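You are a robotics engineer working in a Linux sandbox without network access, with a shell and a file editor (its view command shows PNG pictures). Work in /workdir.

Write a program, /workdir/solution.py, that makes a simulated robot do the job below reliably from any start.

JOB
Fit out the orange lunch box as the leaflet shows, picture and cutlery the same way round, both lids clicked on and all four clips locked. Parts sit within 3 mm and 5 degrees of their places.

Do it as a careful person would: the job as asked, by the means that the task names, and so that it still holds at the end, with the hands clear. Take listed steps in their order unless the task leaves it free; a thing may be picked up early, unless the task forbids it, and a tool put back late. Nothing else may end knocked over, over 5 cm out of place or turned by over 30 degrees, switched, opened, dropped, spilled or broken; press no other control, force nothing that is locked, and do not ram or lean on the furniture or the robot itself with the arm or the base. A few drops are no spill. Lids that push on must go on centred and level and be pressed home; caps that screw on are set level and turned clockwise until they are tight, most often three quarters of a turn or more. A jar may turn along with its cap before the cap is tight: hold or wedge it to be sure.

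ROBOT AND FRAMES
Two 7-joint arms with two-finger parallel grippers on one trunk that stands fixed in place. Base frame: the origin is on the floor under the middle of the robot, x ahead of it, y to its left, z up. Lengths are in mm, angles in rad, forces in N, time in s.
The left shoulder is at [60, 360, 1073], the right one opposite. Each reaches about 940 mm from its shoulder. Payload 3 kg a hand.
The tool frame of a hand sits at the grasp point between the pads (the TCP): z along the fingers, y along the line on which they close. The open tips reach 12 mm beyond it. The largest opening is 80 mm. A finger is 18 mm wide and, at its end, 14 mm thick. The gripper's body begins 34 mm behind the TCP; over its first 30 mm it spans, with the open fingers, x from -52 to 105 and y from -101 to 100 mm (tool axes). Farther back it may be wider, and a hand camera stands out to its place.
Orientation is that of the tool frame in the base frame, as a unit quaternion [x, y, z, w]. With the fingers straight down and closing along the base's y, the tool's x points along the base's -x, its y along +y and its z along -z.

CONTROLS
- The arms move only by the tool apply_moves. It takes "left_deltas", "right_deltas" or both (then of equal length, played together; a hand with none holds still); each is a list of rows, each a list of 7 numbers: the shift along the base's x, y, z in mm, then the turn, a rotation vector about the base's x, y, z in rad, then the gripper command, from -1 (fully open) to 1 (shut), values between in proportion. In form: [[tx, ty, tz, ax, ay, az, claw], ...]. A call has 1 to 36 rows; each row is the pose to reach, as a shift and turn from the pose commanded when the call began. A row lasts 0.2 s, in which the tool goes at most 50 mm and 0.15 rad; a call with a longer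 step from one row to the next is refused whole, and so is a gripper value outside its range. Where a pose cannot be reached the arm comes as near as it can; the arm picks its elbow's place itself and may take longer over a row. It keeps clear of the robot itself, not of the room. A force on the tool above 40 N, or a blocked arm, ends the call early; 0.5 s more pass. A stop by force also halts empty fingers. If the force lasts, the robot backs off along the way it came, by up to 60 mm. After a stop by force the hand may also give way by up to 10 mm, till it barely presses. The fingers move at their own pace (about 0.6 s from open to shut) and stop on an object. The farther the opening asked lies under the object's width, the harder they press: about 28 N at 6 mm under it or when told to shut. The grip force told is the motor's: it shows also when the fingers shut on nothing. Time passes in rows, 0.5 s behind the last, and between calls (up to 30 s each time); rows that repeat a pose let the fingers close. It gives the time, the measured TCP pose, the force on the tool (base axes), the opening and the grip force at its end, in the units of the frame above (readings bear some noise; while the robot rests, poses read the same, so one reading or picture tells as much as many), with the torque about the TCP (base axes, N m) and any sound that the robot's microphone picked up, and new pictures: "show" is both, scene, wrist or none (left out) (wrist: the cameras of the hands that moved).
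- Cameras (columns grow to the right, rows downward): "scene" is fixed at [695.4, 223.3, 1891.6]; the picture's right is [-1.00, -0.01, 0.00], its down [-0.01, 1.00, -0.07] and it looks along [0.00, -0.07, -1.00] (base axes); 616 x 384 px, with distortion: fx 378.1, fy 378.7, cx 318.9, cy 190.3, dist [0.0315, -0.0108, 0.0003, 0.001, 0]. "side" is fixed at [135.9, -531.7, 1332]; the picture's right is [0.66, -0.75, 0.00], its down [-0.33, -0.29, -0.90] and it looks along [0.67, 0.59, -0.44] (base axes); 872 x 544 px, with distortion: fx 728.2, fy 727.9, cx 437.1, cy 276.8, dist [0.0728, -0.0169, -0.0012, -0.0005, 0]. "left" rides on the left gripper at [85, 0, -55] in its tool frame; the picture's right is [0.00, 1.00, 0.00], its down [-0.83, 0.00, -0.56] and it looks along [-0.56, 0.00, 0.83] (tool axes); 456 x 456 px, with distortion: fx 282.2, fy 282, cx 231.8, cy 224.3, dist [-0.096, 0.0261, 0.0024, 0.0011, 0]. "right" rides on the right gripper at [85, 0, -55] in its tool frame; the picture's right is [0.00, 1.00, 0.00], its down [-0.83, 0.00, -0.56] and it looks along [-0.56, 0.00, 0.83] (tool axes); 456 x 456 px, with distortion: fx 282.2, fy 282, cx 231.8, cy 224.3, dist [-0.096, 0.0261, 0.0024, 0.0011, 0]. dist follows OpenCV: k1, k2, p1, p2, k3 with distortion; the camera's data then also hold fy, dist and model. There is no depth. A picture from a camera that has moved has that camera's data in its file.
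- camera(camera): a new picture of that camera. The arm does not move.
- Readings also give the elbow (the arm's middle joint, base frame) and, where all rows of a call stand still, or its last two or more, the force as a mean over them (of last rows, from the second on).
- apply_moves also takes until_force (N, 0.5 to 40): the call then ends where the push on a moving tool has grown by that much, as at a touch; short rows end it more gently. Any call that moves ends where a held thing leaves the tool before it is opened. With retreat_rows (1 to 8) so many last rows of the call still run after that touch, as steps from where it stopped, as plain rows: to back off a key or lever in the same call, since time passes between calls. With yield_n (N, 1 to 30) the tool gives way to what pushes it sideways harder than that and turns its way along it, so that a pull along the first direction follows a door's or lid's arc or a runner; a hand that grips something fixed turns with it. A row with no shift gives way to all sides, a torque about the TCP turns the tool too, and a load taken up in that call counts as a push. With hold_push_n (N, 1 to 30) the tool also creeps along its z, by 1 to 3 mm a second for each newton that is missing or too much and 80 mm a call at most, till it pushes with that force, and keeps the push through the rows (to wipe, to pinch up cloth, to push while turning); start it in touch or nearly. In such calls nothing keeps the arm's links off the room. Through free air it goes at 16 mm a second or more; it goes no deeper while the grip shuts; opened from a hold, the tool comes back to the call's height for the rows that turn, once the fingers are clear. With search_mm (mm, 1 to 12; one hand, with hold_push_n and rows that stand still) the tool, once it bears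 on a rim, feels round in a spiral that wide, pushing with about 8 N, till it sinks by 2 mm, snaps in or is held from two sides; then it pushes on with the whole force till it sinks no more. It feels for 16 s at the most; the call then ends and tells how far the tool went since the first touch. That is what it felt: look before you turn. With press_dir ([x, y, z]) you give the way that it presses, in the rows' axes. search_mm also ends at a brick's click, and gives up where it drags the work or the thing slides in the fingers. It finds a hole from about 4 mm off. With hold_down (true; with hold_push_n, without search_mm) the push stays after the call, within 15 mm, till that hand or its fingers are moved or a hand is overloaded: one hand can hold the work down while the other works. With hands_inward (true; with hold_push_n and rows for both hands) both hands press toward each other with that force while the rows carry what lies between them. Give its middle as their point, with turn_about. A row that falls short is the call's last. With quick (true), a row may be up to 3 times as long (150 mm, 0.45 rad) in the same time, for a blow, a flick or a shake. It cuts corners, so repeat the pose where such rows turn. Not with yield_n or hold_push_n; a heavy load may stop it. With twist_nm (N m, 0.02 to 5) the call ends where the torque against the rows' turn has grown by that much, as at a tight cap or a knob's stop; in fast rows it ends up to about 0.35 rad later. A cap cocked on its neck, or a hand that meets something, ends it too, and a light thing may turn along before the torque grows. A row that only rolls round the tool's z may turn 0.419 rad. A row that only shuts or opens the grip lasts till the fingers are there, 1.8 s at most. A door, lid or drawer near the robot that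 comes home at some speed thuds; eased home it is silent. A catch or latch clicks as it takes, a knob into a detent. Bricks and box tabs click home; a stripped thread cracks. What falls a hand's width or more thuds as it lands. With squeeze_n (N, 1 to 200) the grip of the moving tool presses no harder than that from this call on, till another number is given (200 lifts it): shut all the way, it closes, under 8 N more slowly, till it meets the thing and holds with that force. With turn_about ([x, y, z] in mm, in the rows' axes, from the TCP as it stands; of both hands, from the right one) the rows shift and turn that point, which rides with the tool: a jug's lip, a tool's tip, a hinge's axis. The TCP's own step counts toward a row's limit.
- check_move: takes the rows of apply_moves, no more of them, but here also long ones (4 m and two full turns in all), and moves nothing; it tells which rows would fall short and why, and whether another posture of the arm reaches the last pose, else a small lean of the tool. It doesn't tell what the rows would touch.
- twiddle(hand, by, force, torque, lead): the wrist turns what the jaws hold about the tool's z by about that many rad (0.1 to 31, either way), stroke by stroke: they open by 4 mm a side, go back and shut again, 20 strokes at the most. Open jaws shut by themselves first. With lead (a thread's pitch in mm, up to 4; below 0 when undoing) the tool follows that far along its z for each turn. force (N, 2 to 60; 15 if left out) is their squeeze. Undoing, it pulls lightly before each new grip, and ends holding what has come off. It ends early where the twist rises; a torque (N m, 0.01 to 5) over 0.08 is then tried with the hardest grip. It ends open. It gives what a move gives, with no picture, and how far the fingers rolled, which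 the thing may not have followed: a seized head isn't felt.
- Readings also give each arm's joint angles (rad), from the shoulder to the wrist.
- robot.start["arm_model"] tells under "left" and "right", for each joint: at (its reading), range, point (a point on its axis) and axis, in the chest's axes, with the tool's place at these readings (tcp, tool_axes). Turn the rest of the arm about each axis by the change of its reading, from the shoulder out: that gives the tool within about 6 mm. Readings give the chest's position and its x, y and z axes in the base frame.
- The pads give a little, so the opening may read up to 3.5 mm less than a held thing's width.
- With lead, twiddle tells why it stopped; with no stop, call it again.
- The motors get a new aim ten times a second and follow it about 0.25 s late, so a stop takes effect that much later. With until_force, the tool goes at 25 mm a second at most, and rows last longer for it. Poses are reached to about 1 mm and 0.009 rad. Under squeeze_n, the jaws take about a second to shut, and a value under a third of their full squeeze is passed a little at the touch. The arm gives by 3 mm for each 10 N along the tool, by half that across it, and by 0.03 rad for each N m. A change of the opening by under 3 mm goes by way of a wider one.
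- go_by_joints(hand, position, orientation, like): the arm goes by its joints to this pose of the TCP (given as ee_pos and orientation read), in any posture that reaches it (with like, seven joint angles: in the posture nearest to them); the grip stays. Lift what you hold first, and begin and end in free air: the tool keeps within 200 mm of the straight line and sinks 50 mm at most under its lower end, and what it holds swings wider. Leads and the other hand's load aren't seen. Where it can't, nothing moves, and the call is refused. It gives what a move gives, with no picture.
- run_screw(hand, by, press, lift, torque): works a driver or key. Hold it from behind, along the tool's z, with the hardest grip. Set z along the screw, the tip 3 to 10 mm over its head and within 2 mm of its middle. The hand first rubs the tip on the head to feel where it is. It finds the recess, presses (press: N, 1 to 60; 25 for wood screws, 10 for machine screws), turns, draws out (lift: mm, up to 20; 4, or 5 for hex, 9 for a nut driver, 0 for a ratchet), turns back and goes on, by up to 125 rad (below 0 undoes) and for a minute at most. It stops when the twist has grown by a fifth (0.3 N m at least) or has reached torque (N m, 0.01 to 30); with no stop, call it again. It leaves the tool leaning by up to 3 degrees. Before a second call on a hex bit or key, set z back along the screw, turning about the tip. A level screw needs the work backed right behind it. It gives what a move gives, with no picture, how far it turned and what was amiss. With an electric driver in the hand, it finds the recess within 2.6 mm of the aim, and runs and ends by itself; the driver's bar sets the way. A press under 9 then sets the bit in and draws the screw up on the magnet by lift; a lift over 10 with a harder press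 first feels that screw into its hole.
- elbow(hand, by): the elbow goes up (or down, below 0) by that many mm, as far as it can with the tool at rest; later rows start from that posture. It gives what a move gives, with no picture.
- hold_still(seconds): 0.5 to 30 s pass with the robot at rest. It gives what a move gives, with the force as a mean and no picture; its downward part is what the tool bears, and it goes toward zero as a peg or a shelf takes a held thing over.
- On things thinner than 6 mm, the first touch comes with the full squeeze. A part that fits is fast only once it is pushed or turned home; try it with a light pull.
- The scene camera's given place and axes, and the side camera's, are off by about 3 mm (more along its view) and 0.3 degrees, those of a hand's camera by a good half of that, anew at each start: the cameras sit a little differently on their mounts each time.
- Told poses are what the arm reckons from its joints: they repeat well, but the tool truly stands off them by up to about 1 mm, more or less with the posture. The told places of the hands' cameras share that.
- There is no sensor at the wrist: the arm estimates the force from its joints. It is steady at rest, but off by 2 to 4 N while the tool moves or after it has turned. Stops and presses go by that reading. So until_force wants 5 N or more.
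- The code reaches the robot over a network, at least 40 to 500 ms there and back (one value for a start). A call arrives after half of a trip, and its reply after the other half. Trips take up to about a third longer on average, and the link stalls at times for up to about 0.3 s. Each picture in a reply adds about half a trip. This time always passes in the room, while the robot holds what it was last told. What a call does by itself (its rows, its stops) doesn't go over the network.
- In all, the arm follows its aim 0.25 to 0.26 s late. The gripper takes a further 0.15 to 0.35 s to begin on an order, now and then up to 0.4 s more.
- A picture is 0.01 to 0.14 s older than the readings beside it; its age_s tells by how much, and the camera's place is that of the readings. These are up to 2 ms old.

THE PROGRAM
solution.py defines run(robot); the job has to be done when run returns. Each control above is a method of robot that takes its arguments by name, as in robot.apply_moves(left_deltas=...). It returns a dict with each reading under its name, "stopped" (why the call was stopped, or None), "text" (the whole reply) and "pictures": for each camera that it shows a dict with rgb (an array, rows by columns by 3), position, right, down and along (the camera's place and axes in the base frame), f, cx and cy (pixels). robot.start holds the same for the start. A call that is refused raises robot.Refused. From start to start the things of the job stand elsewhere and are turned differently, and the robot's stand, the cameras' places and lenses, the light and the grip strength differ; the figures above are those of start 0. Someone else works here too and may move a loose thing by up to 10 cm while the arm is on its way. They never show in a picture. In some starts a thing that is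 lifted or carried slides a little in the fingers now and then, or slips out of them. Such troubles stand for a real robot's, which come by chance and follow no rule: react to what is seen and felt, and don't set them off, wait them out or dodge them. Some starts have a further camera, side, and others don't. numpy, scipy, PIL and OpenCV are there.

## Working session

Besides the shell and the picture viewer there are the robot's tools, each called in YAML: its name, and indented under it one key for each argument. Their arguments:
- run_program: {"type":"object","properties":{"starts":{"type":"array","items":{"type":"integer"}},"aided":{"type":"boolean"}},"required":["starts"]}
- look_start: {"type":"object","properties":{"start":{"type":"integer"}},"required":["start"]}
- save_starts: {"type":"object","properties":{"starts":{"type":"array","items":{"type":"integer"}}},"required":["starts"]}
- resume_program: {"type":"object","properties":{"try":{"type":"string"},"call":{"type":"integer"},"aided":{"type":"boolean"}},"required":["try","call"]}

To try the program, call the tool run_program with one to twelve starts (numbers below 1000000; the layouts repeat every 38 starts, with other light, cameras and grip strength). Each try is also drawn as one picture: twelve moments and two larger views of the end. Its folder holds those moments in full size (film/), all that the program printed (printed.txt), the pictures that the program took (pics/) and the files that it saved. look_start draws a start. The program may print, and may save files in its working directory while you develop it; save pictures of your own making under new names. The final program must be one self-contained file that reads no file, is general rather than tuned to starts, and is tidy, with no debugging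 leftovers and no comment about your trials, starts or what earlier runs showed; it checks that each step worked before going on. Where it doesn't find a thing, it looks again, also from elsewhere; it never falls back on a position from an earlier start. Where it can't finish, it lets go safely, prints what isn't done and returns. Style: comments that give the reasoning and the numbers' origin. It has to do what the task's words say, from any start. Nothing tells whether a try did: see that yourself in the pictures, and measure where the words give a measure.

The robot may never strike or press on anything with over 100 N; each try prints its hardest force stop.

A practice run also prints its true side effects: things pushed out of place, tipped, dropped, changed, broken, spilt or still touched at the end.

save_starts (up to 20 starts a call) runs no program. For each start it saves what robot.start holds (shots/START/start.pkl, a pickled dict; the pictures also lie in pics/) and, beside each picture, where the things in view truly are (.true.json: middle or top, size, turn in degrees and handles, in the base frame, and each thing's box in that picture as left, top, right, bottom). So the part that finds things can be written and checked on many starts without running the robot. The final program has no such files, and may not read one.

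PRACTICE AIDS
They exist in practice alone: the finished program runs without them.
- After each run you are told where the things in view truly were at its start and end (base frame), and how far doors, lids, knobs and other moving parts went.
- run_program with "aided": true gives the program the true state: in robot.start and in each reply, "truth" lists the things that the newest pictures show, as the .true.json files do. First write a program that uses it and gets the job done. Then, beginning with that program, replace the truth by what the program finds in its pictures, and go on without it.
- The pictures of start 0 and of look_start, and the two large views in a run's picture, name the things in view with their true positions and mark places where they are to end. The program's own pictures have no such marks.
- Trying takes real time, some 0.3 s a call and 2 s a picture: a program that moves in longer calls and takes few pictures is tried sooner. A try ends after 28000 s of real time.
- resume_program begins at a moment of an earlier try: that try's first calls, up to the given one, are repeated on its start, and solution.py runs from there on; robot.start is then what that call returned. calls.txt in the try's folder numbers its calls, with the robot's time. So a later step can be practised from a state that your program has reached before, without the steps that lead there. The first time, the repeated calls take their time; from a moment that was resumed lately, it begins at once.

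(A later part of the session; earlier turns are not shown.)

```bash
cd /workdir/dev; ls; wc -l *.py; cat head.py p0_geo.py dbg.py p1_parts.py
```

```text
build.py
bundle.py
collect.py
dbg.py
ed.py
ev
exp.py
exp0.py
geo.py
head.py
kin.py
ld.py
leaf.py
lg
lib0.py
m.png
m1.png
m2.png
mock.py
mock0.py
mont.py
old
p0_geo.py
p1_parts.py
p2_vis.py
p3_arm.py
p4_bench.py
p5_job.py
pad.py
pad2.py
panel1.png
panel2.png
panel3.png
panel4.png
panel5.png
panel6.png
t.py
tr.py
why.py
    5 build.py
   60 bundle.py
   35 collect.py
   16 dbg.py
    9 ed.py
   10 exp.py
   12 exp0.py
   40 geo.py
    2 head.py
   37 kin.py
   56 ld.py
   21 leaf.py
   52 lib0.py
   96 mock.py
   18 mock0.py
   16 mont.py
   83 p0_geo.py
  192 p1_parts.py
  205 p2_vis.py
  156 p3_arm.py
  132 p4_bench.py
  505 p5_job.py
   15 pad.py
   18 pad2.py
   16 t.py
    7 tr.py
   13 why.py
 1827 total
"""Fit out the orange lunch box as its leaflet shows."""

import itertools
import re
from collections import Counter
from dataclasses import dataclass, replace

import cv2
import numpy as np
from scipy.ndimage import gaussian_filter1d
from scipy.spatial.transform import Rotation


class Trouble(Exception):
    """A step did not go as planned; the caller looks again and retries."""


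# ------------------------------------------------------------------ geometry
# Poses are 4 x 4 matrices. Lengths are in mm and angles in degrees.

def pose(x=0.0, y=0.0, z=0.0, yaw=0.0, pitch=0.0, roll=0.0):
    result = np.eye(4)
    result[:3, :3] = Rotation.from_euler("ZYX", [yaw, pitch, roll], degrees=True).as_matrix()
    result[:3, 3] = x, y, z
    return result


def from_vector(vector):
    """The pose for a shift and a rotation vector."""
    result = np.eye(4)
    result[:3, :3] = Rotation.from_rotvec(np.radians(vector[3:])).as_matrix()
    result[:3, 3] = vector[:3]
    return result


def to_vector(frame):
    return np.r_[frame[:3, 3], np.degrees(Rotation.from_matrix(frame[:3, :3]).as_rotvec())]


def relative(frame, other):
    """The pose of other as seen from frame."""
    return np.linalg.solve(frame, other)


def apart(a, b):
    """Distance and angle between two poses."""
    vector = to_vector(relative(a, b))
    return np.linalg.norm(vector[:3]), np.linalg.norm(vector[3:])


def placed(frame, points):
    return np.asarray(points, float) @ frame[:3, :3].T + frame[:3, 3]


def raised(frame, by):
    return pose(z=by) @ frame


def lean(frame):
    """Angle of a frame's z axis from the upright."""
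    return np.degrees(np.arccos(np.clip(frame[2, 2], -1, 1)))


def yaw_of(frame):
    return np.degrees(np.arctan2(frame[1, 0] - frame[0, 1], frame[0, 0] + frame[1, 1]))


def tilt_of(frame):
    """The level rotation vector that is left of an orientation without its yaw."""
    return to_vector(frame @ pose(yaw=-yaw_of(frame)))[3:5]


def wrapped(angle, period=360):
    return (angle + period / 2) % period - period / 2


DOWN = pose(pitch=180)


def hand(x=0.0, y=0.0, z=0.0, yaw=0.0, pitch=0.0, roll=0.0):
    """A tool pose with the fingers down. At yaw 0 they close along y, with the
    camera on the -x side; pitch then swings the tips away from the camera."""
    return pose(x, y, z, yaw, -pitch, roll) @ DOWN


import pickle
LOG=open('log.txt','w'); ORIGIN=np.zeros(3)
np.set_printoptions(suppress=True,precision=1,linewidth=200)
def log(*a): print(*a,file=LOG,flush=True)
def trace(arm,target):
    L=arm.reply;h=arm.name
    known=('left_','right_','chest','t:','pictures')
    extra=[l[:150] for l in L['text'].split('\n') if not l.startswith(known) and 'joints allow' not in l and 'so far' not in l]
    y,t=yaw_of(arm.pose@DOWN),tilt_of(arm.pose@DOWN); w=arm.wrist(arm.pose)-arm.shoulder; e=np.array(L[h+"_elbow"])-arm.shoulder; dev=(w[0]*e[1]-w[1]*e[0])/np.hypot(*w[:2])
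    log('   ',L['t'],h[0],arm.pose[:3,3]-ORIGIN,'e%d'%dev,'yaw %.1f'%y,t,'err',(arm.pose-target)[:3,3],'F',*L[h+'_ft_force'],'w',L[h+'_grip_width'],L[h+'_gripper_force'],*extra)
SHOTS=[]
def shot(arm,r):
    SHOTS.append((arm.name,arm.pose,arm.width,list(arm.camera_errors),ORIGIN.copy())); pickle.dump(SHOTS,open('shots.pkl','wb'))
    T=r.get('truth') or []; T=T['things'] if isinstance(T,dict) else T
    keep={'lunch box divider':'div','pickle tub':'tub','pickle tub lid':'tlid','small fork':'fork','small spoon':'spoon','balloon lunch box lid':'lid','orange lunch box':'box'}
    log('  LOOK',len(SHOTS)-1,*['| %s %d %d %d y%d t%d'%(keep[t['name']],*t['centre'],t['yaw']+90,t.get('tilt',0)) for t in T if t['name'] in keep])
# --------------------------------------------------------------------- parts
# Each part's frame has its origin in the middle of its underside and, once the
# part is in place, the box's axes: x across the box, y toward the cutlery end.
# Sizes are measured on the parts; places come from the leaflet's drawings.

def ring(half_x, half_y, radius, z):
    """Points round a level rectangle with rounded corners."""
    angles = np.radians([quarter + a for quarter in range(0, 360, 90) for a in np.linspace(0.1, 89.9, 7)])
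    ways = np.c_[np.cos(angles), np.sin(angles)]
    return np.c_[np.sign(ways) * [half_x - radius, half_y - radius] + ways * radius, np.full(len(ways), z)]


def solid(*sections, y=0.0):
    """A convex body, as the points of its level sections."""
    return np.vstack([ring(*section) for section in sections]) + [0, y, 0]


def block(x, y, z, frame=np.eye(4)):
    """A cuboid with these spans, as the pose of its middle and its half sizes."""
    spans = np.array([x, y, z], float)
    return frame @ pose(*spans.mean(axis=1)), np.ptp(spans, axis=1) / 2


def corners(cuboid):
    frame, half = cuboid
    return placed(frame, half * list(itertools.product((-1, 1), repeat=3)))


def both_ways(x, y, z):
    return [block(x, y, z), block(x, y, z, pose(yaw=180))]


@dataclass(eq=False, repr=False)
class Grip:
    tool: np.ndarray     # the tool's pose in the part's frame
    width: float         # what the opening reads when the part is held
    enter: float         # the opening on the way in
    leave: float         # the opening to let go
    hold: float = 0.0    # the opening asked for while holding
    butt: float = 0.0    # the fingers come down this far off and then slide up against the part
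    cost: float = 0.0
    hang: np.ndarray = None   # the part's pose in the tool frame once it is lifted

    def __post_init__(self):
        if self.hang is None:
            self.hang = np.linalg.inv(self.tool)


@dataclass(eq=False, repr=False)
class Part:
    name: str
    colour: str
    solids: list                # what the cameras see of it
    blocks: list                # what the hands must avoid
    symmetric: bool = True      # whether half a turn makes no difference
    goal: np.ndarray = None     # its place in the box
    holder: tuple = None        # the work board's support for it, if it has one
    entry: float = 0.0          # from this height over its place it may touch something
    guided: float = 1.8         # from this height down it drops home by itself
    grips: tuple = ()           # grips that fit into the box
    spare_grips: tuple = ()     # grips that only serve to bring it nearer
    sharp: object = None        # (points, eye) -> which points of its outline to trust
    marks: tuple = ()           # coloured spots that tell which way round it lies

    def turns(self, frame):
        return [frame, frame @ pose(yaw=180)] if self.symmetric else [frame]


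SLANTS = range(-50, 51, 10)   # a slanted hand reaches up to 90 mm farther than an upright one


def outside_grips(length, width, heights):
    """Grips across a small part. The higher ones keep the tips off a step beside it."""
    return tuple(
        Grip(pose(yaw=yaw) @ hand(x=shift, z=z + 0.02 * abs(pitch), pitch=pitch), size - 1,
             min(size + 14, 80), min(size + 8, 80),
             cost=abs(pitch) / 15 + abs(shift) / 10 + (size == length) + (z - heights[0]) / 2)
        for size, yaws, shifts in ((width, (0, 180), (0, 10, -10, 20, -20)), (length, (90, -90), (0, 9, -9)))
        for yaw in yaws for shift in shifts for pitch in SLANTS for z in heights)


def wall_grips(length, width, z):
    """Pinches on a tub's wall. If the hand leans outward too, the tub tips up as the fingers shut."""
    walls = [pose(yaw=yaw) @ pose(shift, size / 2, z)
             for size, yaws, shifts in ((width, (0, 180), (0, 14, -14)), (length, (90, -90), [0]))
             for yaw in yaws for shift in shifts]
    tools = [(hand(yaw=yaw, pitch=pitch), abs(pitch) / 15) for yaw in (0, 180) for pitch in SLANTS]
    return tuple(
        Grip(wall @ pose(roll=-out) @ tool, 1, 22, 14, cost=3 + cost + out / 8,
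             hang=np.linalg.inv(wall @ pose(roll=-4) @ tool))   # the wall itself leans by 4 degrees
        for wall in walls for tool, cost in tools for out in (4, 12, 20))


BOX = Part(
    "orange box", "orange", symmetric=False, goal=pose(),
    sharp=lambda points, eye: points[:, 2] < 45,   # the flange; highlights blur the rim above it
    solids=[solid((62.4, 101.3, 29.5, 42.3), (62.4, 101.3, 29.5, 44.2), (56.3, 95.3, 23.4, 50)),
            solid((49, 88, 17, 0), (56, 95, 23, 42))],
    blocks=[block((-50, 50), (-89, 89), (0, 3)),
            *both_ways((53.8, 62.5), (-95, 95), (25, 50)), *both_ways((49, 54), (-89, 89), (0, 25)),
            *both_ways((-56, 56), (92.8, 101.5), (25, 50)), *both_ways((-50, 50), (88, 93), (0, 25))])
CRADLES = [block((x - 9, x + 9), (y - 2, y + 2), (3, 20)) for x in (-20, 20) for y in (8, 31.5, 72.5)]
BOX.blocks += CRADLES

# In the shade the divider's faces are as grey as the board; its top edge is always bright.
DIVIDER = Part(
    "divider", "white", goal=pose(0, -18, 3), holder=(-5, -160, 0), entry=40, guided=15,
    solids=[solid((48.7, 1.4, 0.1, 43.7))],
    sharp=lambda points, eye: points[:, 0] * np.sign(eye[0]) < 47.4,   # the near end runs on down the end face
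    blocks=[block((-51, 51), (-1.5, 1.5), (0, 44))],
    grips=tuple(Grip(hand(z=39, yaw=yaw, pitch=pitch), 2.2, 20, 14, cost=abs(pitch) / 8)
                for yaw in (0, 180) for pitch in (0, 8, -8, 16, -16)))

# The box leaves no room for a finger beside the tub, so the fingers spread inside it.
TUB = Part(
    "tub", "green", goal=pose(0, -54, 3), entry=52, guided=6,
    solids=[solid((36.6, 25.6, 12.4, 31.7), (34.4, 23.4, 10.4, 0))],
    blocks=[block((-36.5, 36.5), (-19, 19), (0, 32)), block((-30, 30), (-25.5, 25.5), (0, 32))],
    grips=tuple(Grip(hand(z=31, yaw=yaw), width, width - 12, width - 10, hold=width + 8, cost=cost)
                for yaw, width, cost in ((0, 18.2, 0), (180, 18.2, 0), (90, 40.8, 1), (-90, 40.8, 1))),
    spare_grips=outside_grips(73, 51, [28]) + wall_grips(72, 50, 28))

# Held by its ends and by its top 4 mm only: the fingers thicken upward, and any
# deeper they would wedge inside the box's rim, which is 107.6 wide.
TUB_LID = Part(
    "tub lid", "yellow", goal=pose(0, -54, 32.6), entry=20,
    solids=[solid((37.8, 26.8, 13.8, 3.5), (37.8, 26.8, 13.8, 11.3))],
    blocks=[block((-38, 38), (-20, 20), (3, 12)), block((-31, 31), (-27, 27), (3, 12))],
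    grips=tuple(Grip(hand(z=20.5, yaw=yaw), 75, 80, 79) for yaw in (90, -90)),
    spare_grips=outside_grips(76, 54, [15, 17, 19]))

# Between the two cradles, and shallow, so that the fingers' flare stays over the rim.
# The higher grip is for a piece that lies flat on the board.
HANDLE = solid((4.75, 30, 1.5, 0.5), (4.75, 30, 1.5, 3.6), y=14.7)
HANDLE_GRIPS = tuple(Grip(hand(y=16, z=z, yaw=yaw), 8.8, 18, 12.5, cost=cost)
                     for z, cost in ((10, 0), (13, 2)) for yaw in (90, -90))
CUTLERY_BLOCKS = [block((-5, 5), (-15, 45), (0, 4)), block((-12, 12), (-45, -15), (0, 5))]

FORK = Part(
    "fork", "blue", symmetric=False, goal=pose(-20, 36, 20), holder=(-80, -285, 12), entry=14, guided=3,
    sharp=lambda points, eye: points[:, 1] > -40,   # the tines fade out before they end
    solids=[HANDLE, np.array([[side * x, y, z] for side in (1, -1) for z in (0.3, 2.3)
                              for x, y in ((5, -12), (10.5, -21.3), (9.6, -45))])],
    blocks=CUTLERY_BLOCKS, grips=HANDLE_GRIPS)

SPOON = Part(
    "spoon", "white", symmetric=False, goal=pose(20, 36, 20), holder=(-38, -285, 12), entry=14, guided=3,
    solids=[HANDLE, ring(1, 1, 1, 5) * [12.2, 16.3, 1] + [0, -29, 0]],
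    blocks=CUTLERY_BLOCKS, grips=HANDLE_GRIPS)

# The lid is too wide for the jaws, so they take an end clip by its two ends. The
# fingers' sides butt against the lid's skirt, or the hinge would fold; it droops
# by 3 degrees. What the cameras follow is the picture inside the red frame.
LID = Part(
    "box lid", "not red", symmetric=False, goal=pose(0, 0, 46), holder=(-10, 250, 25), entry=18,
    solids=[solid((53.1, 92.1, 20, 8.4))],
    blocks=[block((-63, 63), (-102, 102), (0, 10)),
            *both_ways((63, 86), (-53, 53), (4, 17)), *both_ways((-27, 27), (102, 125), (4, 17))],
    grips=tuple(Grip(pose(yaw=yaw) @ hand(y=111, z=10.5, yaw=-90), 54.2, 62, 64, butt=3,
                     hang=relative(hand(y=111, z=10.5, yaw=-90, pitch=3), pose(yaw=yaw))) for yaw in (0, 180)),
    marks=(("green", (17, -26, 8.4)), ("red", (21.5, 61, 8.4))))

# The clips' hinges on the lid, each with its x pointing outward, in the leaflet's order.
CLIPS = {name: pose(yaw=yaw) @ pose(out, 0, 7.5) for name, yaw, out in (
    ("near clip", 180, 64.5), ("far clip", 0, 64.5), ("right clip", -90, 103.5), ("left clip", 90, 103.5))}
OPEN_CLIP = [[(x, y, 1 + 0.36 * x) for x in (10, 14) for y in range(-20, 21, 5)]]   # it rises by 20 degrees
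CLIP_LIP = 6   # a shut clip's lip stands this far outside its hinge

# In the box the parts' sides mirror its orange; only their tops stand out.
SEEN_IN_BOX = {TUB: replace(TUB, sharp=lambda points, eye: points[:, 2] > 28),
               TUB_LID: replace(TUB_LID, colour="light", solids=[solid((37.6, 26.6, 13.6, 11.5))]),
               FORK: replace(FORK, solids=[points[points[:, 2] > 2] for points in FORK.solids])}

LIDS = TUB_LID, LID
CONTENTS = DIVIDER, TUB, TUB_LID, FORK, SPOON
PARTS = *CONTENTS, LID   # in the leaflet's order

# The workplace, from the box's spot on the work board.
FURNITURE = [
    block((-127, 700), (-1500, 1500), (-200, -9)),              # bench
    block((-125, 85), (-380, 380), (-100, 0)),                  # work board
    block((-25, 15), (-168, -152), (0, 10)),                    # the divider's stand
    *(block((-90, -28), (y - 2, y + 2), (0, top))               # cutlery rests
      for y, top in ((-248.5, 18), (-289.5, 18), (-313, 12))),
    block((-55, 35), (170, 330), (0, 30)),                      # the lid's block
    block((-6, 200), (-202, 230), (0, 315), pose(98, 0, -9, pitch=30)),   # leaflet, with 6 mm to spare
    block((-86, 300), (-1300, -554), (-9, 1200)),               # shelf rack, with 6 mm to spare
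    block((185, 700), (-1500, -345), (-9, 15)),                 # flat things behind the board
    block((235, 700), (-345, 1500), (-9, 15)),
    block((300, 700), (-1500, 1500), (-9, 300))]                # tall things along the wall
```

```bash
cd /workdir/dev; cat p2_vis.py p3_arm.py p4_bench.py
```

```text
# -------------------------------------------------------------------- vision

CAMERA_AT = np.array([85.0, 0.0, -55.0])   # a hand camera's nominal place in the tool frame

# Per colour: the hue, how far it may stray, and the least saturation. The bench
# and the wooden rests share the box's hue, but stay under its saturation.
COLOURS = {"red": (3, 14, 0.35), "orange": (29, 16, 0.55), "yellow": (54, 14, 0.45),
           "green": (115, 40, 0.25), "blue": (214, 20, 0.3)}


def ramp(value, low, high):
    return np.clip((value - low) / (high - low), 0, 1)


def sample(image, pixels):
    """The image's values at an array of pixels, rows by columns by 2."""
    return cv2.remap(image, pixels.astype(np.float32), None, cv2.INTER_LINEAR, borderMode=cv2.BORDER_REPLICATE)


def finger_solids(width):
    """The fingers in the tool frame: pads 18 wide and 14 thick, on arms that flare outward."""
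    def section(z, half_x, inner, outer):
        return [[x, width / 2 + y, z] for x in (-half_x, half_x) for y in (inner, outer)]
    pad = section(12, 9, 0, 14) + section(-4.5, 9, 0, 17)
    root = section(-4.5, 9, 8, 17) + section(-24, 10, 12, 26) + section(-34, 10, 10, 27)
    return [np.array(piece) * [1, side, 1] for piece in (pad, root) for side in (1, -1)]


class View:
    """A picture freed of lens distortion, with its camera's pose."""

    def __init__(self, picture, eye=None):
        height, width = picture["rgb"].shape[:2]
        lens = np.array([[picture["f"], 0, picture["cx"]],
                         [0, picture.get("fy", picture["f"]), picture["cy"]], [0, 0, 1]])
        border = 20   # room for what the lens has drawn inward
        self.focal, self.centre = lens.diagonal()[:2], lens[:2, 2] + border
        source, _ = cv2.initUndistortRectifyMap(
            lens, np.array(picture.get("dist", [0] * 5), float), None,
            lens + [[0, 0, border], [0, 0, border], [0, 0, 0]],
            (width + 2 * border, height + 2 * border), cv2.CV_32FC2)
        self.rgb = sample(np.asarray(picture["rgb"], np.float32) / 255, source)
        self.hidden = ((source < 2) | (source > [width - 3, height - 3])).any(axis=2).astype(np.uint8)
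        self.eye = np.array(picture["position"] if eye is None else eye, float)
        self.axes = np.array([picture["right"], picture["down"], picture["along"]], float)
        self.scores = {}

    def project(self, points):
        local = (points - self.eye) @ self.axes.T
        return local[..., :2] / np.maximum(local[..., 2:], 5) * self.focal + self.centre

    def on_level(self, pixel, z):
        """The point at height z that a pixel shows."""
        ray = np.r_[(pixel - self.centre) / self.focal, 1] @ self.axes
        return self.eye + ray * (z - self.eye[2]) / min(ray[2], -0.05)

    def scale(self, point):
        """Pixels per mm at a point."""
        return self.focal[0] / max((point - self.eye) @ self.axes[2], 30)

    def cover(self, solids, frame, grow=0):
        """The mask of the pixels that these bodies would fill."""
        mask = np.zeros_like(self.hidden)
        for points in solids:
            hull = cv2.convexHull(np.int32(np.round(self.project(placed(frame, points)))))
            cv2.fillConvexPoly(mask, hull, 1)
            if grow:
                cv2.polylines(mask, [hull], True, 1, 2 * grow)
        return mask

    def score(self, colour):
        """An image that falls by about 1 from a part of this colour to what lies behind it."""
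        if colour not in self.scores:
            smooth = cv2.GaussianBlur(self.rgb, (0, 0), 0.7)
            if colour in ("white", "light"):   # only a ratio holds in any light: half as bright again
                score = np.log((smooth.min(axis=2) if colour == "white" else smooth[..., 1]) + 0.05) / np.log(1.5)
            elif colour.startswith("not "):
                score = 1 - self.score(colour[4:])
            else:
                hue, saturation, value = cv2.split(cv2.cvtColor(smooth, cv2.COLOR_RGB2HSV))
                middle, stray, least = COLOURS[colour]
                score = (ramp(np.abs(wrapped(hue - middle)), stray + 4, stray - 4)
                         * ramp(saturation, least - 0.1, least + 0.1) * ramp(value, 0.05, 0.12))
            self.scores[colour] = score.astype(np.float32)
        return self.scores[colour]

    def along(self, starts, ends):
        """Points about 2 px apart along these lines, with the lines' normals in the picture."""
        way = self.project(ends) - self.project(starts)
        length = np.linalg.norm(way, axis=1) + 1e-9
        run = np.r_[0, np.cumsum(np.minimum(length, 600))]
        share, line = np.modf(np.interp(np.arange(1, run[-1], 2), run, np.arange(len(run))))
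        line = line.astype(int)
        normals = way[:, ::-1] * [1, -1] / length[:, None]
        return starts[line] + share[:, None] * (ends - starts)[line], normals[line]

    def outline(self, part, frame):
        """Points on a part's silhouette, with its outward normals."""
        hulls = []
        for points in part.solids:
            points = placed(frame, points)
            hulls.append(points[cv2.convexHull(np.float32(self.project(points)), returnPoints=False)[:, 0]])
        points, normals = self.along(np.vstack(hulls), np.vstack([np.roll(h, -1, axis=0) for h in hulls]))
        keep = sample(self.cover(part.solids, frame), (self.project(points) + 2.5 * normals)[None])[0] == 0
        if part.sharp:
            keep &= part.sharp(*(placed(np.linalg.inv(frame), p) for p in (points, self.eye)))
        return points[keep], normals[keep]

    def edges(self, colour, pixels, normals, reach, hidden):
        """How far along each normal the colour ends, whether it does, and whether that can be seen."""
        steps = np.arange(-reach - 2.5, reach + 2.6, 0.5)
        probes = pixels[:, None] + steps[:, None] * normals[:, None]
        score = sample(self.score(colour), probes)
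        blocked = cv2.dilate(sample(hidden, probes), np.ones((1, 11)))[:, 5:-5] > 0
        # The score says which edge is the part's; the raw colours say more exactly where it lies.
        fall = np.clip(np.maximum(score[:, :-10], score[:, 2:-8]) - score[:, 10:], 0, 1) * ~blocked
        slope = np.linalg.norm(gaussian_filter1d(sample(self.rgb, probes), 1.6, axis=1, order=1), axis=2)
        peak = (slope[:, 5:-5] >= slope[:, 4:-6]) & (slope[:, 5:-5] > slope[:, 6:-4])
        merit = peak * fall * np.sqrt(slope[:, 5:-5]) * (1 - 0.4 * (steps[5:-5] / reach) ** 2)
        rows, best = np.arange(len(pixels)), merit.argmax(axis=1)
        before, at, after = (slope[rows, best + k] for k in (4, 5, 6))
        fine = np.clip((after - before) / np.maximum(2 * at - before - after, 1e-9), -1, 1) / 4
        seen = ~blocked[:, blocked.shape[1] // 2]
        found = seen & (fall * peak > 0.25)[rows, best] & (at > 0.008)   # twice the grain's slope
        return steps[best + 5] + fine, found, seen

    def align(self, colour, outline, guess, doubt, hidden):
        """Move a model until its edges lie on the picture's (Gauss-Newton, robust weights).

        doubt: how far the guess may be off along and about the model's x, y and z.
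        Gives the pose, the share of the visible edges that match, and the share that is visible."""
        change, doubt = np.zeros(6), np.array(doubt, float)
        first = np.clip(2 * np.r_[doubt[:2], doubt[2] / 2].max() * self.scale(guess[:3, 3]), 4, 24)
        for reach in np.r_[np.geomspace(first, 3, 8).round(), 3]:
            frame = guess @ from_vector(change)
            points, normals = outline(frame)
            pixels = self.project(points)
            offset, found, seen = self.edges(colour, pixels, normals, reach, hidden)
            if found.sum() < 12:
                return guess, 0.0, seen.mean()
            local = placed(np.linalg.inv(frame), points)
            rates = np.stack([((self.project(placed(guess @ from_vector(change + nudge), local)) - pixels)
                               * normals).sum(axis=1) / 0.01 for nudge in np.eye(6) * 0.01], axis=1)
            step = np.zeros(6)
            for width in (reach, reach / 2, reach / 4):
                # Neighbouring edge points err alike: all together count as 12 readings of 0.35 px.
                weight = found / (1 + ((offset - rates @ step) / width) ** 2) ** 2 * 100 / found.sum()
                step = np.linalg.solve(rates.T * weight @ rates + np.diag(doubt ** -2),
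                                       rates.T * weight @ offset - change / doubt ** 2)
            change += step
        matched = found * np.exp(-((offset - rates @ step) / 2) ** 2)
        self.last = pixels, normals, offset, found, seen, matched > .6  #DBG
        return guess @ from_vector(change), matched.sum() / seen.sum(), seen.mean()

    def fit(self, part, guess, doubt, hidden=0):
        return self.align(part.colour, lambda frame: self.outline(part, frame), guess, doubt, self.hidden | hidden)

    def shows_marks(self, part, frame):
        return all(sample(self.score(colour), self.project(placed(frame, [[point]])))[0, 0] > 0.3
                   for colour, point in part.marks)

    def blobs(self, colour):
        """Outlines of the patches of a colour; for white, at several levels of brightness."""
        score = self.score(colour)
        levels = np.arange(np.percentile(score, 25), score.max(), 0.4) if colour == "white" else [0.5]
        for level in levels:
            mask = np.uint8((score > level) & (self.hidden == 0))
            for contour in cv2.findContours(mask, cv2.RETR_LIST, cv2.CHAIN_APPROX_SIMPLE)[0]:
                if cv2.contourArea(contour, oriented=True) < -40:   # holes run the other way round
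                    yield contour

    def guesses(self, part, contour, level, attitude):
        """Poses that lay the part's silhouette over a patch, each with the share of overlap."""
        def middle(mask):
            moments = cv2.moments(mask, True)
            return np.array([moments["m10"], moments["m01"]]) / max(moments["m00"], 1)

        patch = cv2.drawContours(np.zeros_like(self.hidden), [contour], 0, 1, -1)
        points = placed(attitude, np.vstack(part.solids))
        height = level + np.ptp(points[:, 2]) / 2
        spot = self.on_level(middle(patch), height)
        for yaw in range(0, 180 if part.symmetric and lean(attitude) < 1 else 360, 10):
            frame = pose(*spot, yaw) @ pose(*-points.mean(axis=0)) @ attitude
            frame = pose(*spot - self.on_level(middle(self.cover(part.solids, frame)), height)) @ frame
            mask = self.cover(part.solids, frame) & ~self.hidden
            if self.shows_marks(part, frame):
                yield cv2.countNonZero(mask & patch) / cv2.countNonZero(mask | patch), frame

    def roughness(self, blocks, frame):
        """How much edge there is where these blocks would be seen."""
        grey = cv2.GaussianBlur(self.rgb.mean(axis=2), (0, 0), 1)
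        return np.hypot(*np.gradient(grey))[self.cover(map(corners, blocks), frame, 2) > 0].mean()

    def camera_error(self, tool, width):
        """How far a hand camera sits off its nominal place, from where it sees the
        borders between the dark pads and the light fingers; None if they don't show."""
        y, top = width / 2 + 9.3, -4.1
        starts = [[9, y, top + 13], [7, y, top], [9, -y, top + 1.5], [-7, -y, top]]
        ends = [[9, y, top + 1.5], [-7, y, top], [9, -y, top + 13], [7, -y, top]]
        fingers, match, _ = self.align(
            "not white", lambda frame: self.along(placed(frame, starts), placed(frame, ends)),
            tool, (3, 3, 3, 0.01, 0.01, 0.01), self.hidden)
        return -relative(tool, fingers)[:3, 3] if match > 0.85 else None


# ---------------------------------------------------------------------- arms

ROW_TURN = 7.0        # a row may turn 0.15 rad (8.6 degrees)
CALL_ROWS = 22        # keeps a call under half a turn, where rotation vectors are unambiguous
TOUCH = 6             # N; the force reading is off by up to 4 N on the move
TIPS = 12             # the fingertips reach this far beyond the TCP
WRIST_BACK, WRIST_ASIDE = 207, 88   # the wrist from the TCP, read off the arm model
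WRIST_RANGE = 250, 700              # from the shoulder; the elbow's stop is at 707
TWIST_RANGE = 150                   # the last joint goes 164 degrees each way


def grid(xs, ys, zs, radius=0):
    return [(*point, radius) for point in itertools.product(xs, ys, zs)]


# The hand behind the fingers, as balls (x, y, z, radius) in the tool frame.
HAND_BALLS = np.array(
    grid((-8, 8), np.linspace(-90, 90, 13), [-44], 10)             # gripper body
    + grid([0], np.linspace(-72, 72, 7), (-64, -90), 29)
    + grid([-42], np.linspace(-36, 36, 5), (-55, -80), 10)         # sensor box
    + grid([90], (-28, 0, 28), [-70], 22) + grid([55], [0], [-100], 15)   # camera and its stalk
    + grid([0], [0], (-140, -200, -260), 55))                      # last link


class Arm:
    """One arm: its readings, its straight moves and its hand camera."""

    def __init__(self, robot, name, heard):
        self.robot, self.name, self.heard = robot, name, heard
        self.side = 1 if name == "left" else -1
        self.reply = robot.start
        self.shoulder = (np.array(robot.start["arm_model"][name]["point"][0])
                         @ np.array(robot.start["chest axes"]) + robot.start["chest position"])
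        self.rest = hand(*self.shoulder + [320, 90 * self.side, -70])
        self.aim, self.readings = self.pose, 1
        self.opening = 80.0
        self.camera_errors = []

    @property
    def pose(self):
        result = pose(*self.reply[self.name + "_ee_pos"])
        result[:3, :3] = Rotation.from_quat(self.reply[self.name + "_orientation"]).as_matrix()
        return result

    @property
    def width(self):
        return self.reply[self.name + "_grip_width"]

    def wrist(self, tool):
        toward = placed(np.linalg.inv(tool), self.shoulder)[:2]
        return placed(tool, [*toward * WRIST_ASIDE / np.linalg.norm(toward), -WRIST_BACK])

    def stretch(self, tool):
        return np.linalg.norm(self.wrist(tool) - self.shoulder)

    def twist(self, tool):
        """The tool's yaw, as that at the last joint's mid-range and the turn away from it."""
        dx, dy, _ = tool[:3, 3] - self.shoulder
        middle = np.degrees(np.arctan2(dy, dx)) - 45 * self.side
        return middle, wrapped(yaw_of(tool @ DOWN) - middle)

    def reaches(self, tool, slack=0):
        return (WRIST_RANGE[0] - slack < self.stretch(tool) < WRIST_RANGE[1] + slack
                and abs(self.twist(tool)[1]) < TWIST_RANGE + slack)

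    def balls(self, tool, opening):
        """Fingers, hand and forearm as balls in the base frame."""
        fingers = np.vstack([np.r_[piece, (piece[4:] + piece[:-4]) / 2] for piece in finger_solids(opening)])
        wrist = self.wrist(tool)
        forearm = np.linspace(wrist, (wrist + self.shoulder) / 2 + [0, 0, 100], 5)
        return np.vstack([np.c_[placed(tool, fingers), np.zeros(len(fingers))],
                          np.c_[placed(tool, HAND_BALLS[:, :3]), HAND_BALLS[:, 3]],
                          np.c_[forearm, np.full(len(forearm), 70)]])

    def path(self, poses, step):
        """Row poses along straight lines; the yaw goes the way round that the last joint allows."""
        marks = [np.r_[p[:3, 3], tilt_of(p @ DOWN), sum(self.twist(p))] for p in poses]
        rows = []
        for a, b in zip(marks, marks[1:]):
            count = max(np.linalg.norm((b - a)[:3]) / step, np.linalg.norm((b - a)[3:]) / ROW_TURN)
            for mark in np.linspace(a, b, int(count) + 2)[1:]:
                rows.append(from_vector(np.r_[mark[:5], 0]) @ hand(yaw=mark[5]))
        return rows

    def deltas(self, rows):
        back, claw = np.linalg.inv(self.aim), 1 - self.opening / 40
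        return {self.name + "_deltas": [
            np.r_[(row - self.aim)[:3, 3], np.radians(to_vector(row @ back)[3:]), claw].tolist() for row in rows]}

    def play(self, rows, **options):
        """Send rows; tells why the robot stopped early, if it did."""
        moves = max(apart(self.aim, rows[-1])) > 0.01
        self.reply = self.robot.apply_moves(**self.deltas(rows), **options)
        for line in re.findall(r"heard:(.*)", self.reply["text"]):
            self.heard += re.findall(r"snap|pop|click", line)
        trace(self, rows[-1])  #DBG
        # Rows count from the commanded pose, which is not told. Each move ends some
        # 0.4 mm off it, differently each time, so it is estimated as a running mean.
        if self.reply["stopped"] or max(apart(self.pose, rows[-1])) > 3:
            self.aim, self.readings = self.pose, 0
        elif moves:
            self.readings = min(self.readings + 1, 6)
            self.aim = rows[-1] @ from_vector(to_vector(relative(rows[-1], self.pose)) / self.readings)
        return self.reply["stopped"]

    def move(self, *targets, step=45):
        rows = self.path([self.aim, *targets], step)
        for first in range(0, len(rows), CALL_ROWS):
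            call = rows[first:first + CALL_ROWS]
            stopped = self.play(call)
            if stopped or max(apart(self.pose, call[-1])) > 6:
                raise Trouble(f"the {self.name} arm did not get there: {stopped or 'out of reach'}")

    def feel(self, target, beyond=0.0, force=TOUCH):
        """Go slowly to a pose and on by so much, until something is touched; tells whether it was.

        A stop acts 0.25 s late, so the last stretch goes at 5 mm/s: that adds only about 4 N."""
        way = (target - self.aim)[:3, 3]
        way /= max(np.linalg.norm(way), 1e-6)
        near = pose(*-way * min(4, apart(self.aim, target)[0])) @ target
        rows = self.path([self.aim, near], 3) + self.path([near, pose(*way * beyond) @ target], 1)
        return any(self.play(rows[first:first + 36], until_force=force) for first in range(0, len(rows), 36))

    def settle(self, target):
        """Go to a pose, and again until the move's chance error comes out under 0.4 mm."""
        for _ in range(5):
            self.move(raised(target, 1), target)
            if np.hypot(*(self.pose - target)[:2, 3]) < 0.4:
                return

    def raise_elbow(self):
        """Long moves let the elbow drift sideways, toward the room and the joints' stops."""
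        self.reply = self.robot.elbow(hand=self.name, by=100)
        self.readings = 0
        trace(self, self.aim)  #DBG

    def fingers(self, opening):
        self.opening = opening
        self.play([self.aim])

    def view(self, picture):
        """The hand camera sits 1 to 3 mm off its nominal place; the fingers show by how much."""
        view = View(picture, placed(self.pose, CAMERA_AT))
        if self.width > 79 and (error := view.camera_error(self.pose, 80)) is not None:
            self.camera_errors.append(error)
        if self.camera_errors:
            view.eye = placed(self.pose, CAMERA_AT + np.median(self.camera_errors, axis=0))
        view.hidden |= view.cover(finger_solids(self.width), self.pose, 2)
        return view

    def look(self):
        reply = self.robot.camera(camera=self.name)
        shot(self, reply)  #DBG
        return self.view(reply["pictures"][self.name])


# --------------------------------------------------------------------- bench

MATCH = 0.65   # a part counts as seen when this share of its visible outline lies on edges


class Bench:
    """What is where, as last seen."""

    def __init__(self, frame):
        self.frame = frame   # the box's spot on the work board
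        self.where = {}

    def blocks(self, without):
        return [(self.where[part] @ frame, half)
                for part in self.where if part is not without for frame, half in part.blocks]

    def clearance(self, without=None):
        """A function that tells how far some balls keep from everything known."""
        blocks = self.blocks(without) + [(self.frame @ frame, half) for frame, half in FURNITURE]
        into = np.linalg.inv([frame for frame, _ in blocks])
        halves = np.array([half for _, half in blocks])

        def gap(balls):
            over = np.abs(into[:, :3, :3] @ balls[:, :3].T + into[:, :3, 3:]) - halves[:, :, None]
            return (np.linalg.norm(np.maximum(over, 0), axis=1) + np.minimum(over.max(axis=1), 0) - balls[:, 3]).min()
        return gap

    def in_box(self, point):
        x, y, _ = placed(np.linalg.inv(self.where.get(BOX, self.frame)), point)
        return abs(x) < 60 and abs(y) < 100

    def holds(self, part):
        return part in self.where and self.in_box(self.where[part][:3, 3])

    def level(self, part, point):
        """The height of the part's underside if it lies flat at this point."""
        x, y, _ = placed(np.linalg.inv(self.frame), point)
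        if part is BOX:
            height = 0
        elif self.in_box(point):
            height = part.goal[2, 3]
        elif part.holder and np.hypot(x - part.holder[0], y - part.holder[1]) < 30:
            height = part.holder[2]
        else:
            height = 0 if x < 85 and abs(y) < 380 else -9
        return self.frame[2, 3] + height

    def plausible(self, part, point):
        """Whether the point lies in the work area; the leaflet's pictures and the clutter behind don't."""
        x, y, z = placed(np.linalg.inv(self.frame), point)
        if part is BOX:
            return abs(x) < 300 and abs(z) < 80
        return -140 < x < (100 if -200 < y < 230 else 230) and abs(y) < 570 and -30 < z < 80

    def occluders(self, view, part, frame):
        """The mask of the other parts' blocks that stand between the camera and this part."""
        points, front = placed(frame, np.vstack(part.solids)), []
        for middle, half in self.blocks(part):
            local = placed(np.linalg.inv(middle), np.r_[[view.eye], points])
            outside = np.c_[local - half, -local - half]
            if outside[0, outside[1:].min(axis=0).argmax()] < 0:
                front.append(corners((middle, half)))
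        return view.cover(front, np.eye(4), 2)

    def fit(self, view, part, guess, doubt):
        model = SEEN_IN_BOX.get(part, part) if self.in_box(guess[:3, 3]) else part
        return view.fit(model, guess, doubt, self.occluders(view, part, guess))

    def measure(self, view, part, guess, doubt=4):
        """The part's pose near a guess and how well it matches. One picture tells height
        and tilt poorly, so the part is taken to lie flat unless that fits clearly worse."""
        tilts = np.where(np.ptp(np.vstack(part.solids), axis=0)[1::-1] > 40, 10, 1)   # a narrow part's roll doesn't show
        free, free_match, seen = self.fit(view, part, guess, (doubt, doubt, 2 * doubt, *tilts, 5))
        level = pose(*free[:2, 3], self.level(part, free[:3, 3]), yaw_of(free))
        flat, match, _ = self.fit(view, part, level, (3, 3, 0.6, 0.1, 0.1, 3))
        flat = pose(*flat[:2, 3], level[2, 3], yaw_of(flat))
        log('  measure', part.name, 'free %.2f flat %.2f seen %.2f' % (free_match, match, seen), to_vector(relative(self.frame, flat)), 'free-flat', to_vector(relative(flat, free)))  #DBG
        if seen < 0.3 or not view.shows_marks(part, free):
            return guess, 0.0
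        alike = match > free_match - 0.05 or max(apart(flat, free)) < 2
        return (flat, match) if alike or lean(free) > 30 else (free, free_match)

    def find(self, view, part):
        """Search the whole picture for a part; gives its pose or None."""
        sides = np.sort(np.ptp(np.vstack(part.solids), axis=0))
        guesses = []
        for contour in view.blobs(part.colour):
            middle, size, _ = cv2.minAreaRect(contour)
            spot = view.on_level(np.array(middle), self.frame[2, 3] + 15)
            short, long = np.sort(size) / view.scale(spot)
            # Under 55 px a shape can't be told from its look-alikes.
            if (self.plausible(part, spot) and max(size) > 55
                    and 0.55 < long / sides[2] < 1.7 and short < 1.6 * np.hypot(*sides[:2])):
                guesses += view.guesses(part, contour, self.level(part, spot), np.eye(4))
        best, best_match = None, MATCH + 0.1
        for overlap, guess in sorted(guesses, key=lambda entry: -entry[0])[:5]:
            if overlap > 0.5:
                frame, match = self.measure(view, part, self.fit(view, part, guess, (8, 8, 8, 4, 4, 6))[0])
                if match > best_match and self.plausible(part, frame[:3, 3]):
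                    best, best_match = frame, match
        return best

    def update(self, view, part):
        """Look for a part where it was, then in the whole picture; forget its place if it isn't there."""
        before = self.where.get(part)
        frame, match = (None, 0) if before is None else self.measure(view, part, before)
        if match < MATCH:
            frame = self.find(view, part)
        if frame is None:
            if part is not BOX:
                self.where.pop(part, None)
            return False
        self.shift(part, frame)
        return True

    def confirm(self, view, part):
        """Touch up a well-known pose from a picture that shows only some of the part."""
        before = self.where[part]
        frame, match, seen = self.fit(view, part, before, (1, 1, 0.4, 0.1, 0.1, 0.7))
        log('  confirm', part.name, '%.2f seen %.2f' % (match, seen), to_vector(relative(before, frame)))  #DBG
        if match > MATCH:
            self.shift(part, pose(*frame[:2, 3], before[2, 3], yaw_of(frame)))
        return match > MATCH

    def shift(self, part, frame):
        """Note a part's new pose; what is in the box goes along with it."""
        if part is BOX and BOX in self.where:
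            motion = frame @ np.linalg.inv(self.where[BOX])
            self.where.update({other: motion @ at for other, at in self.where.items() if self.in_box(at[:3, 3])})
        self.where[part] = frame
```

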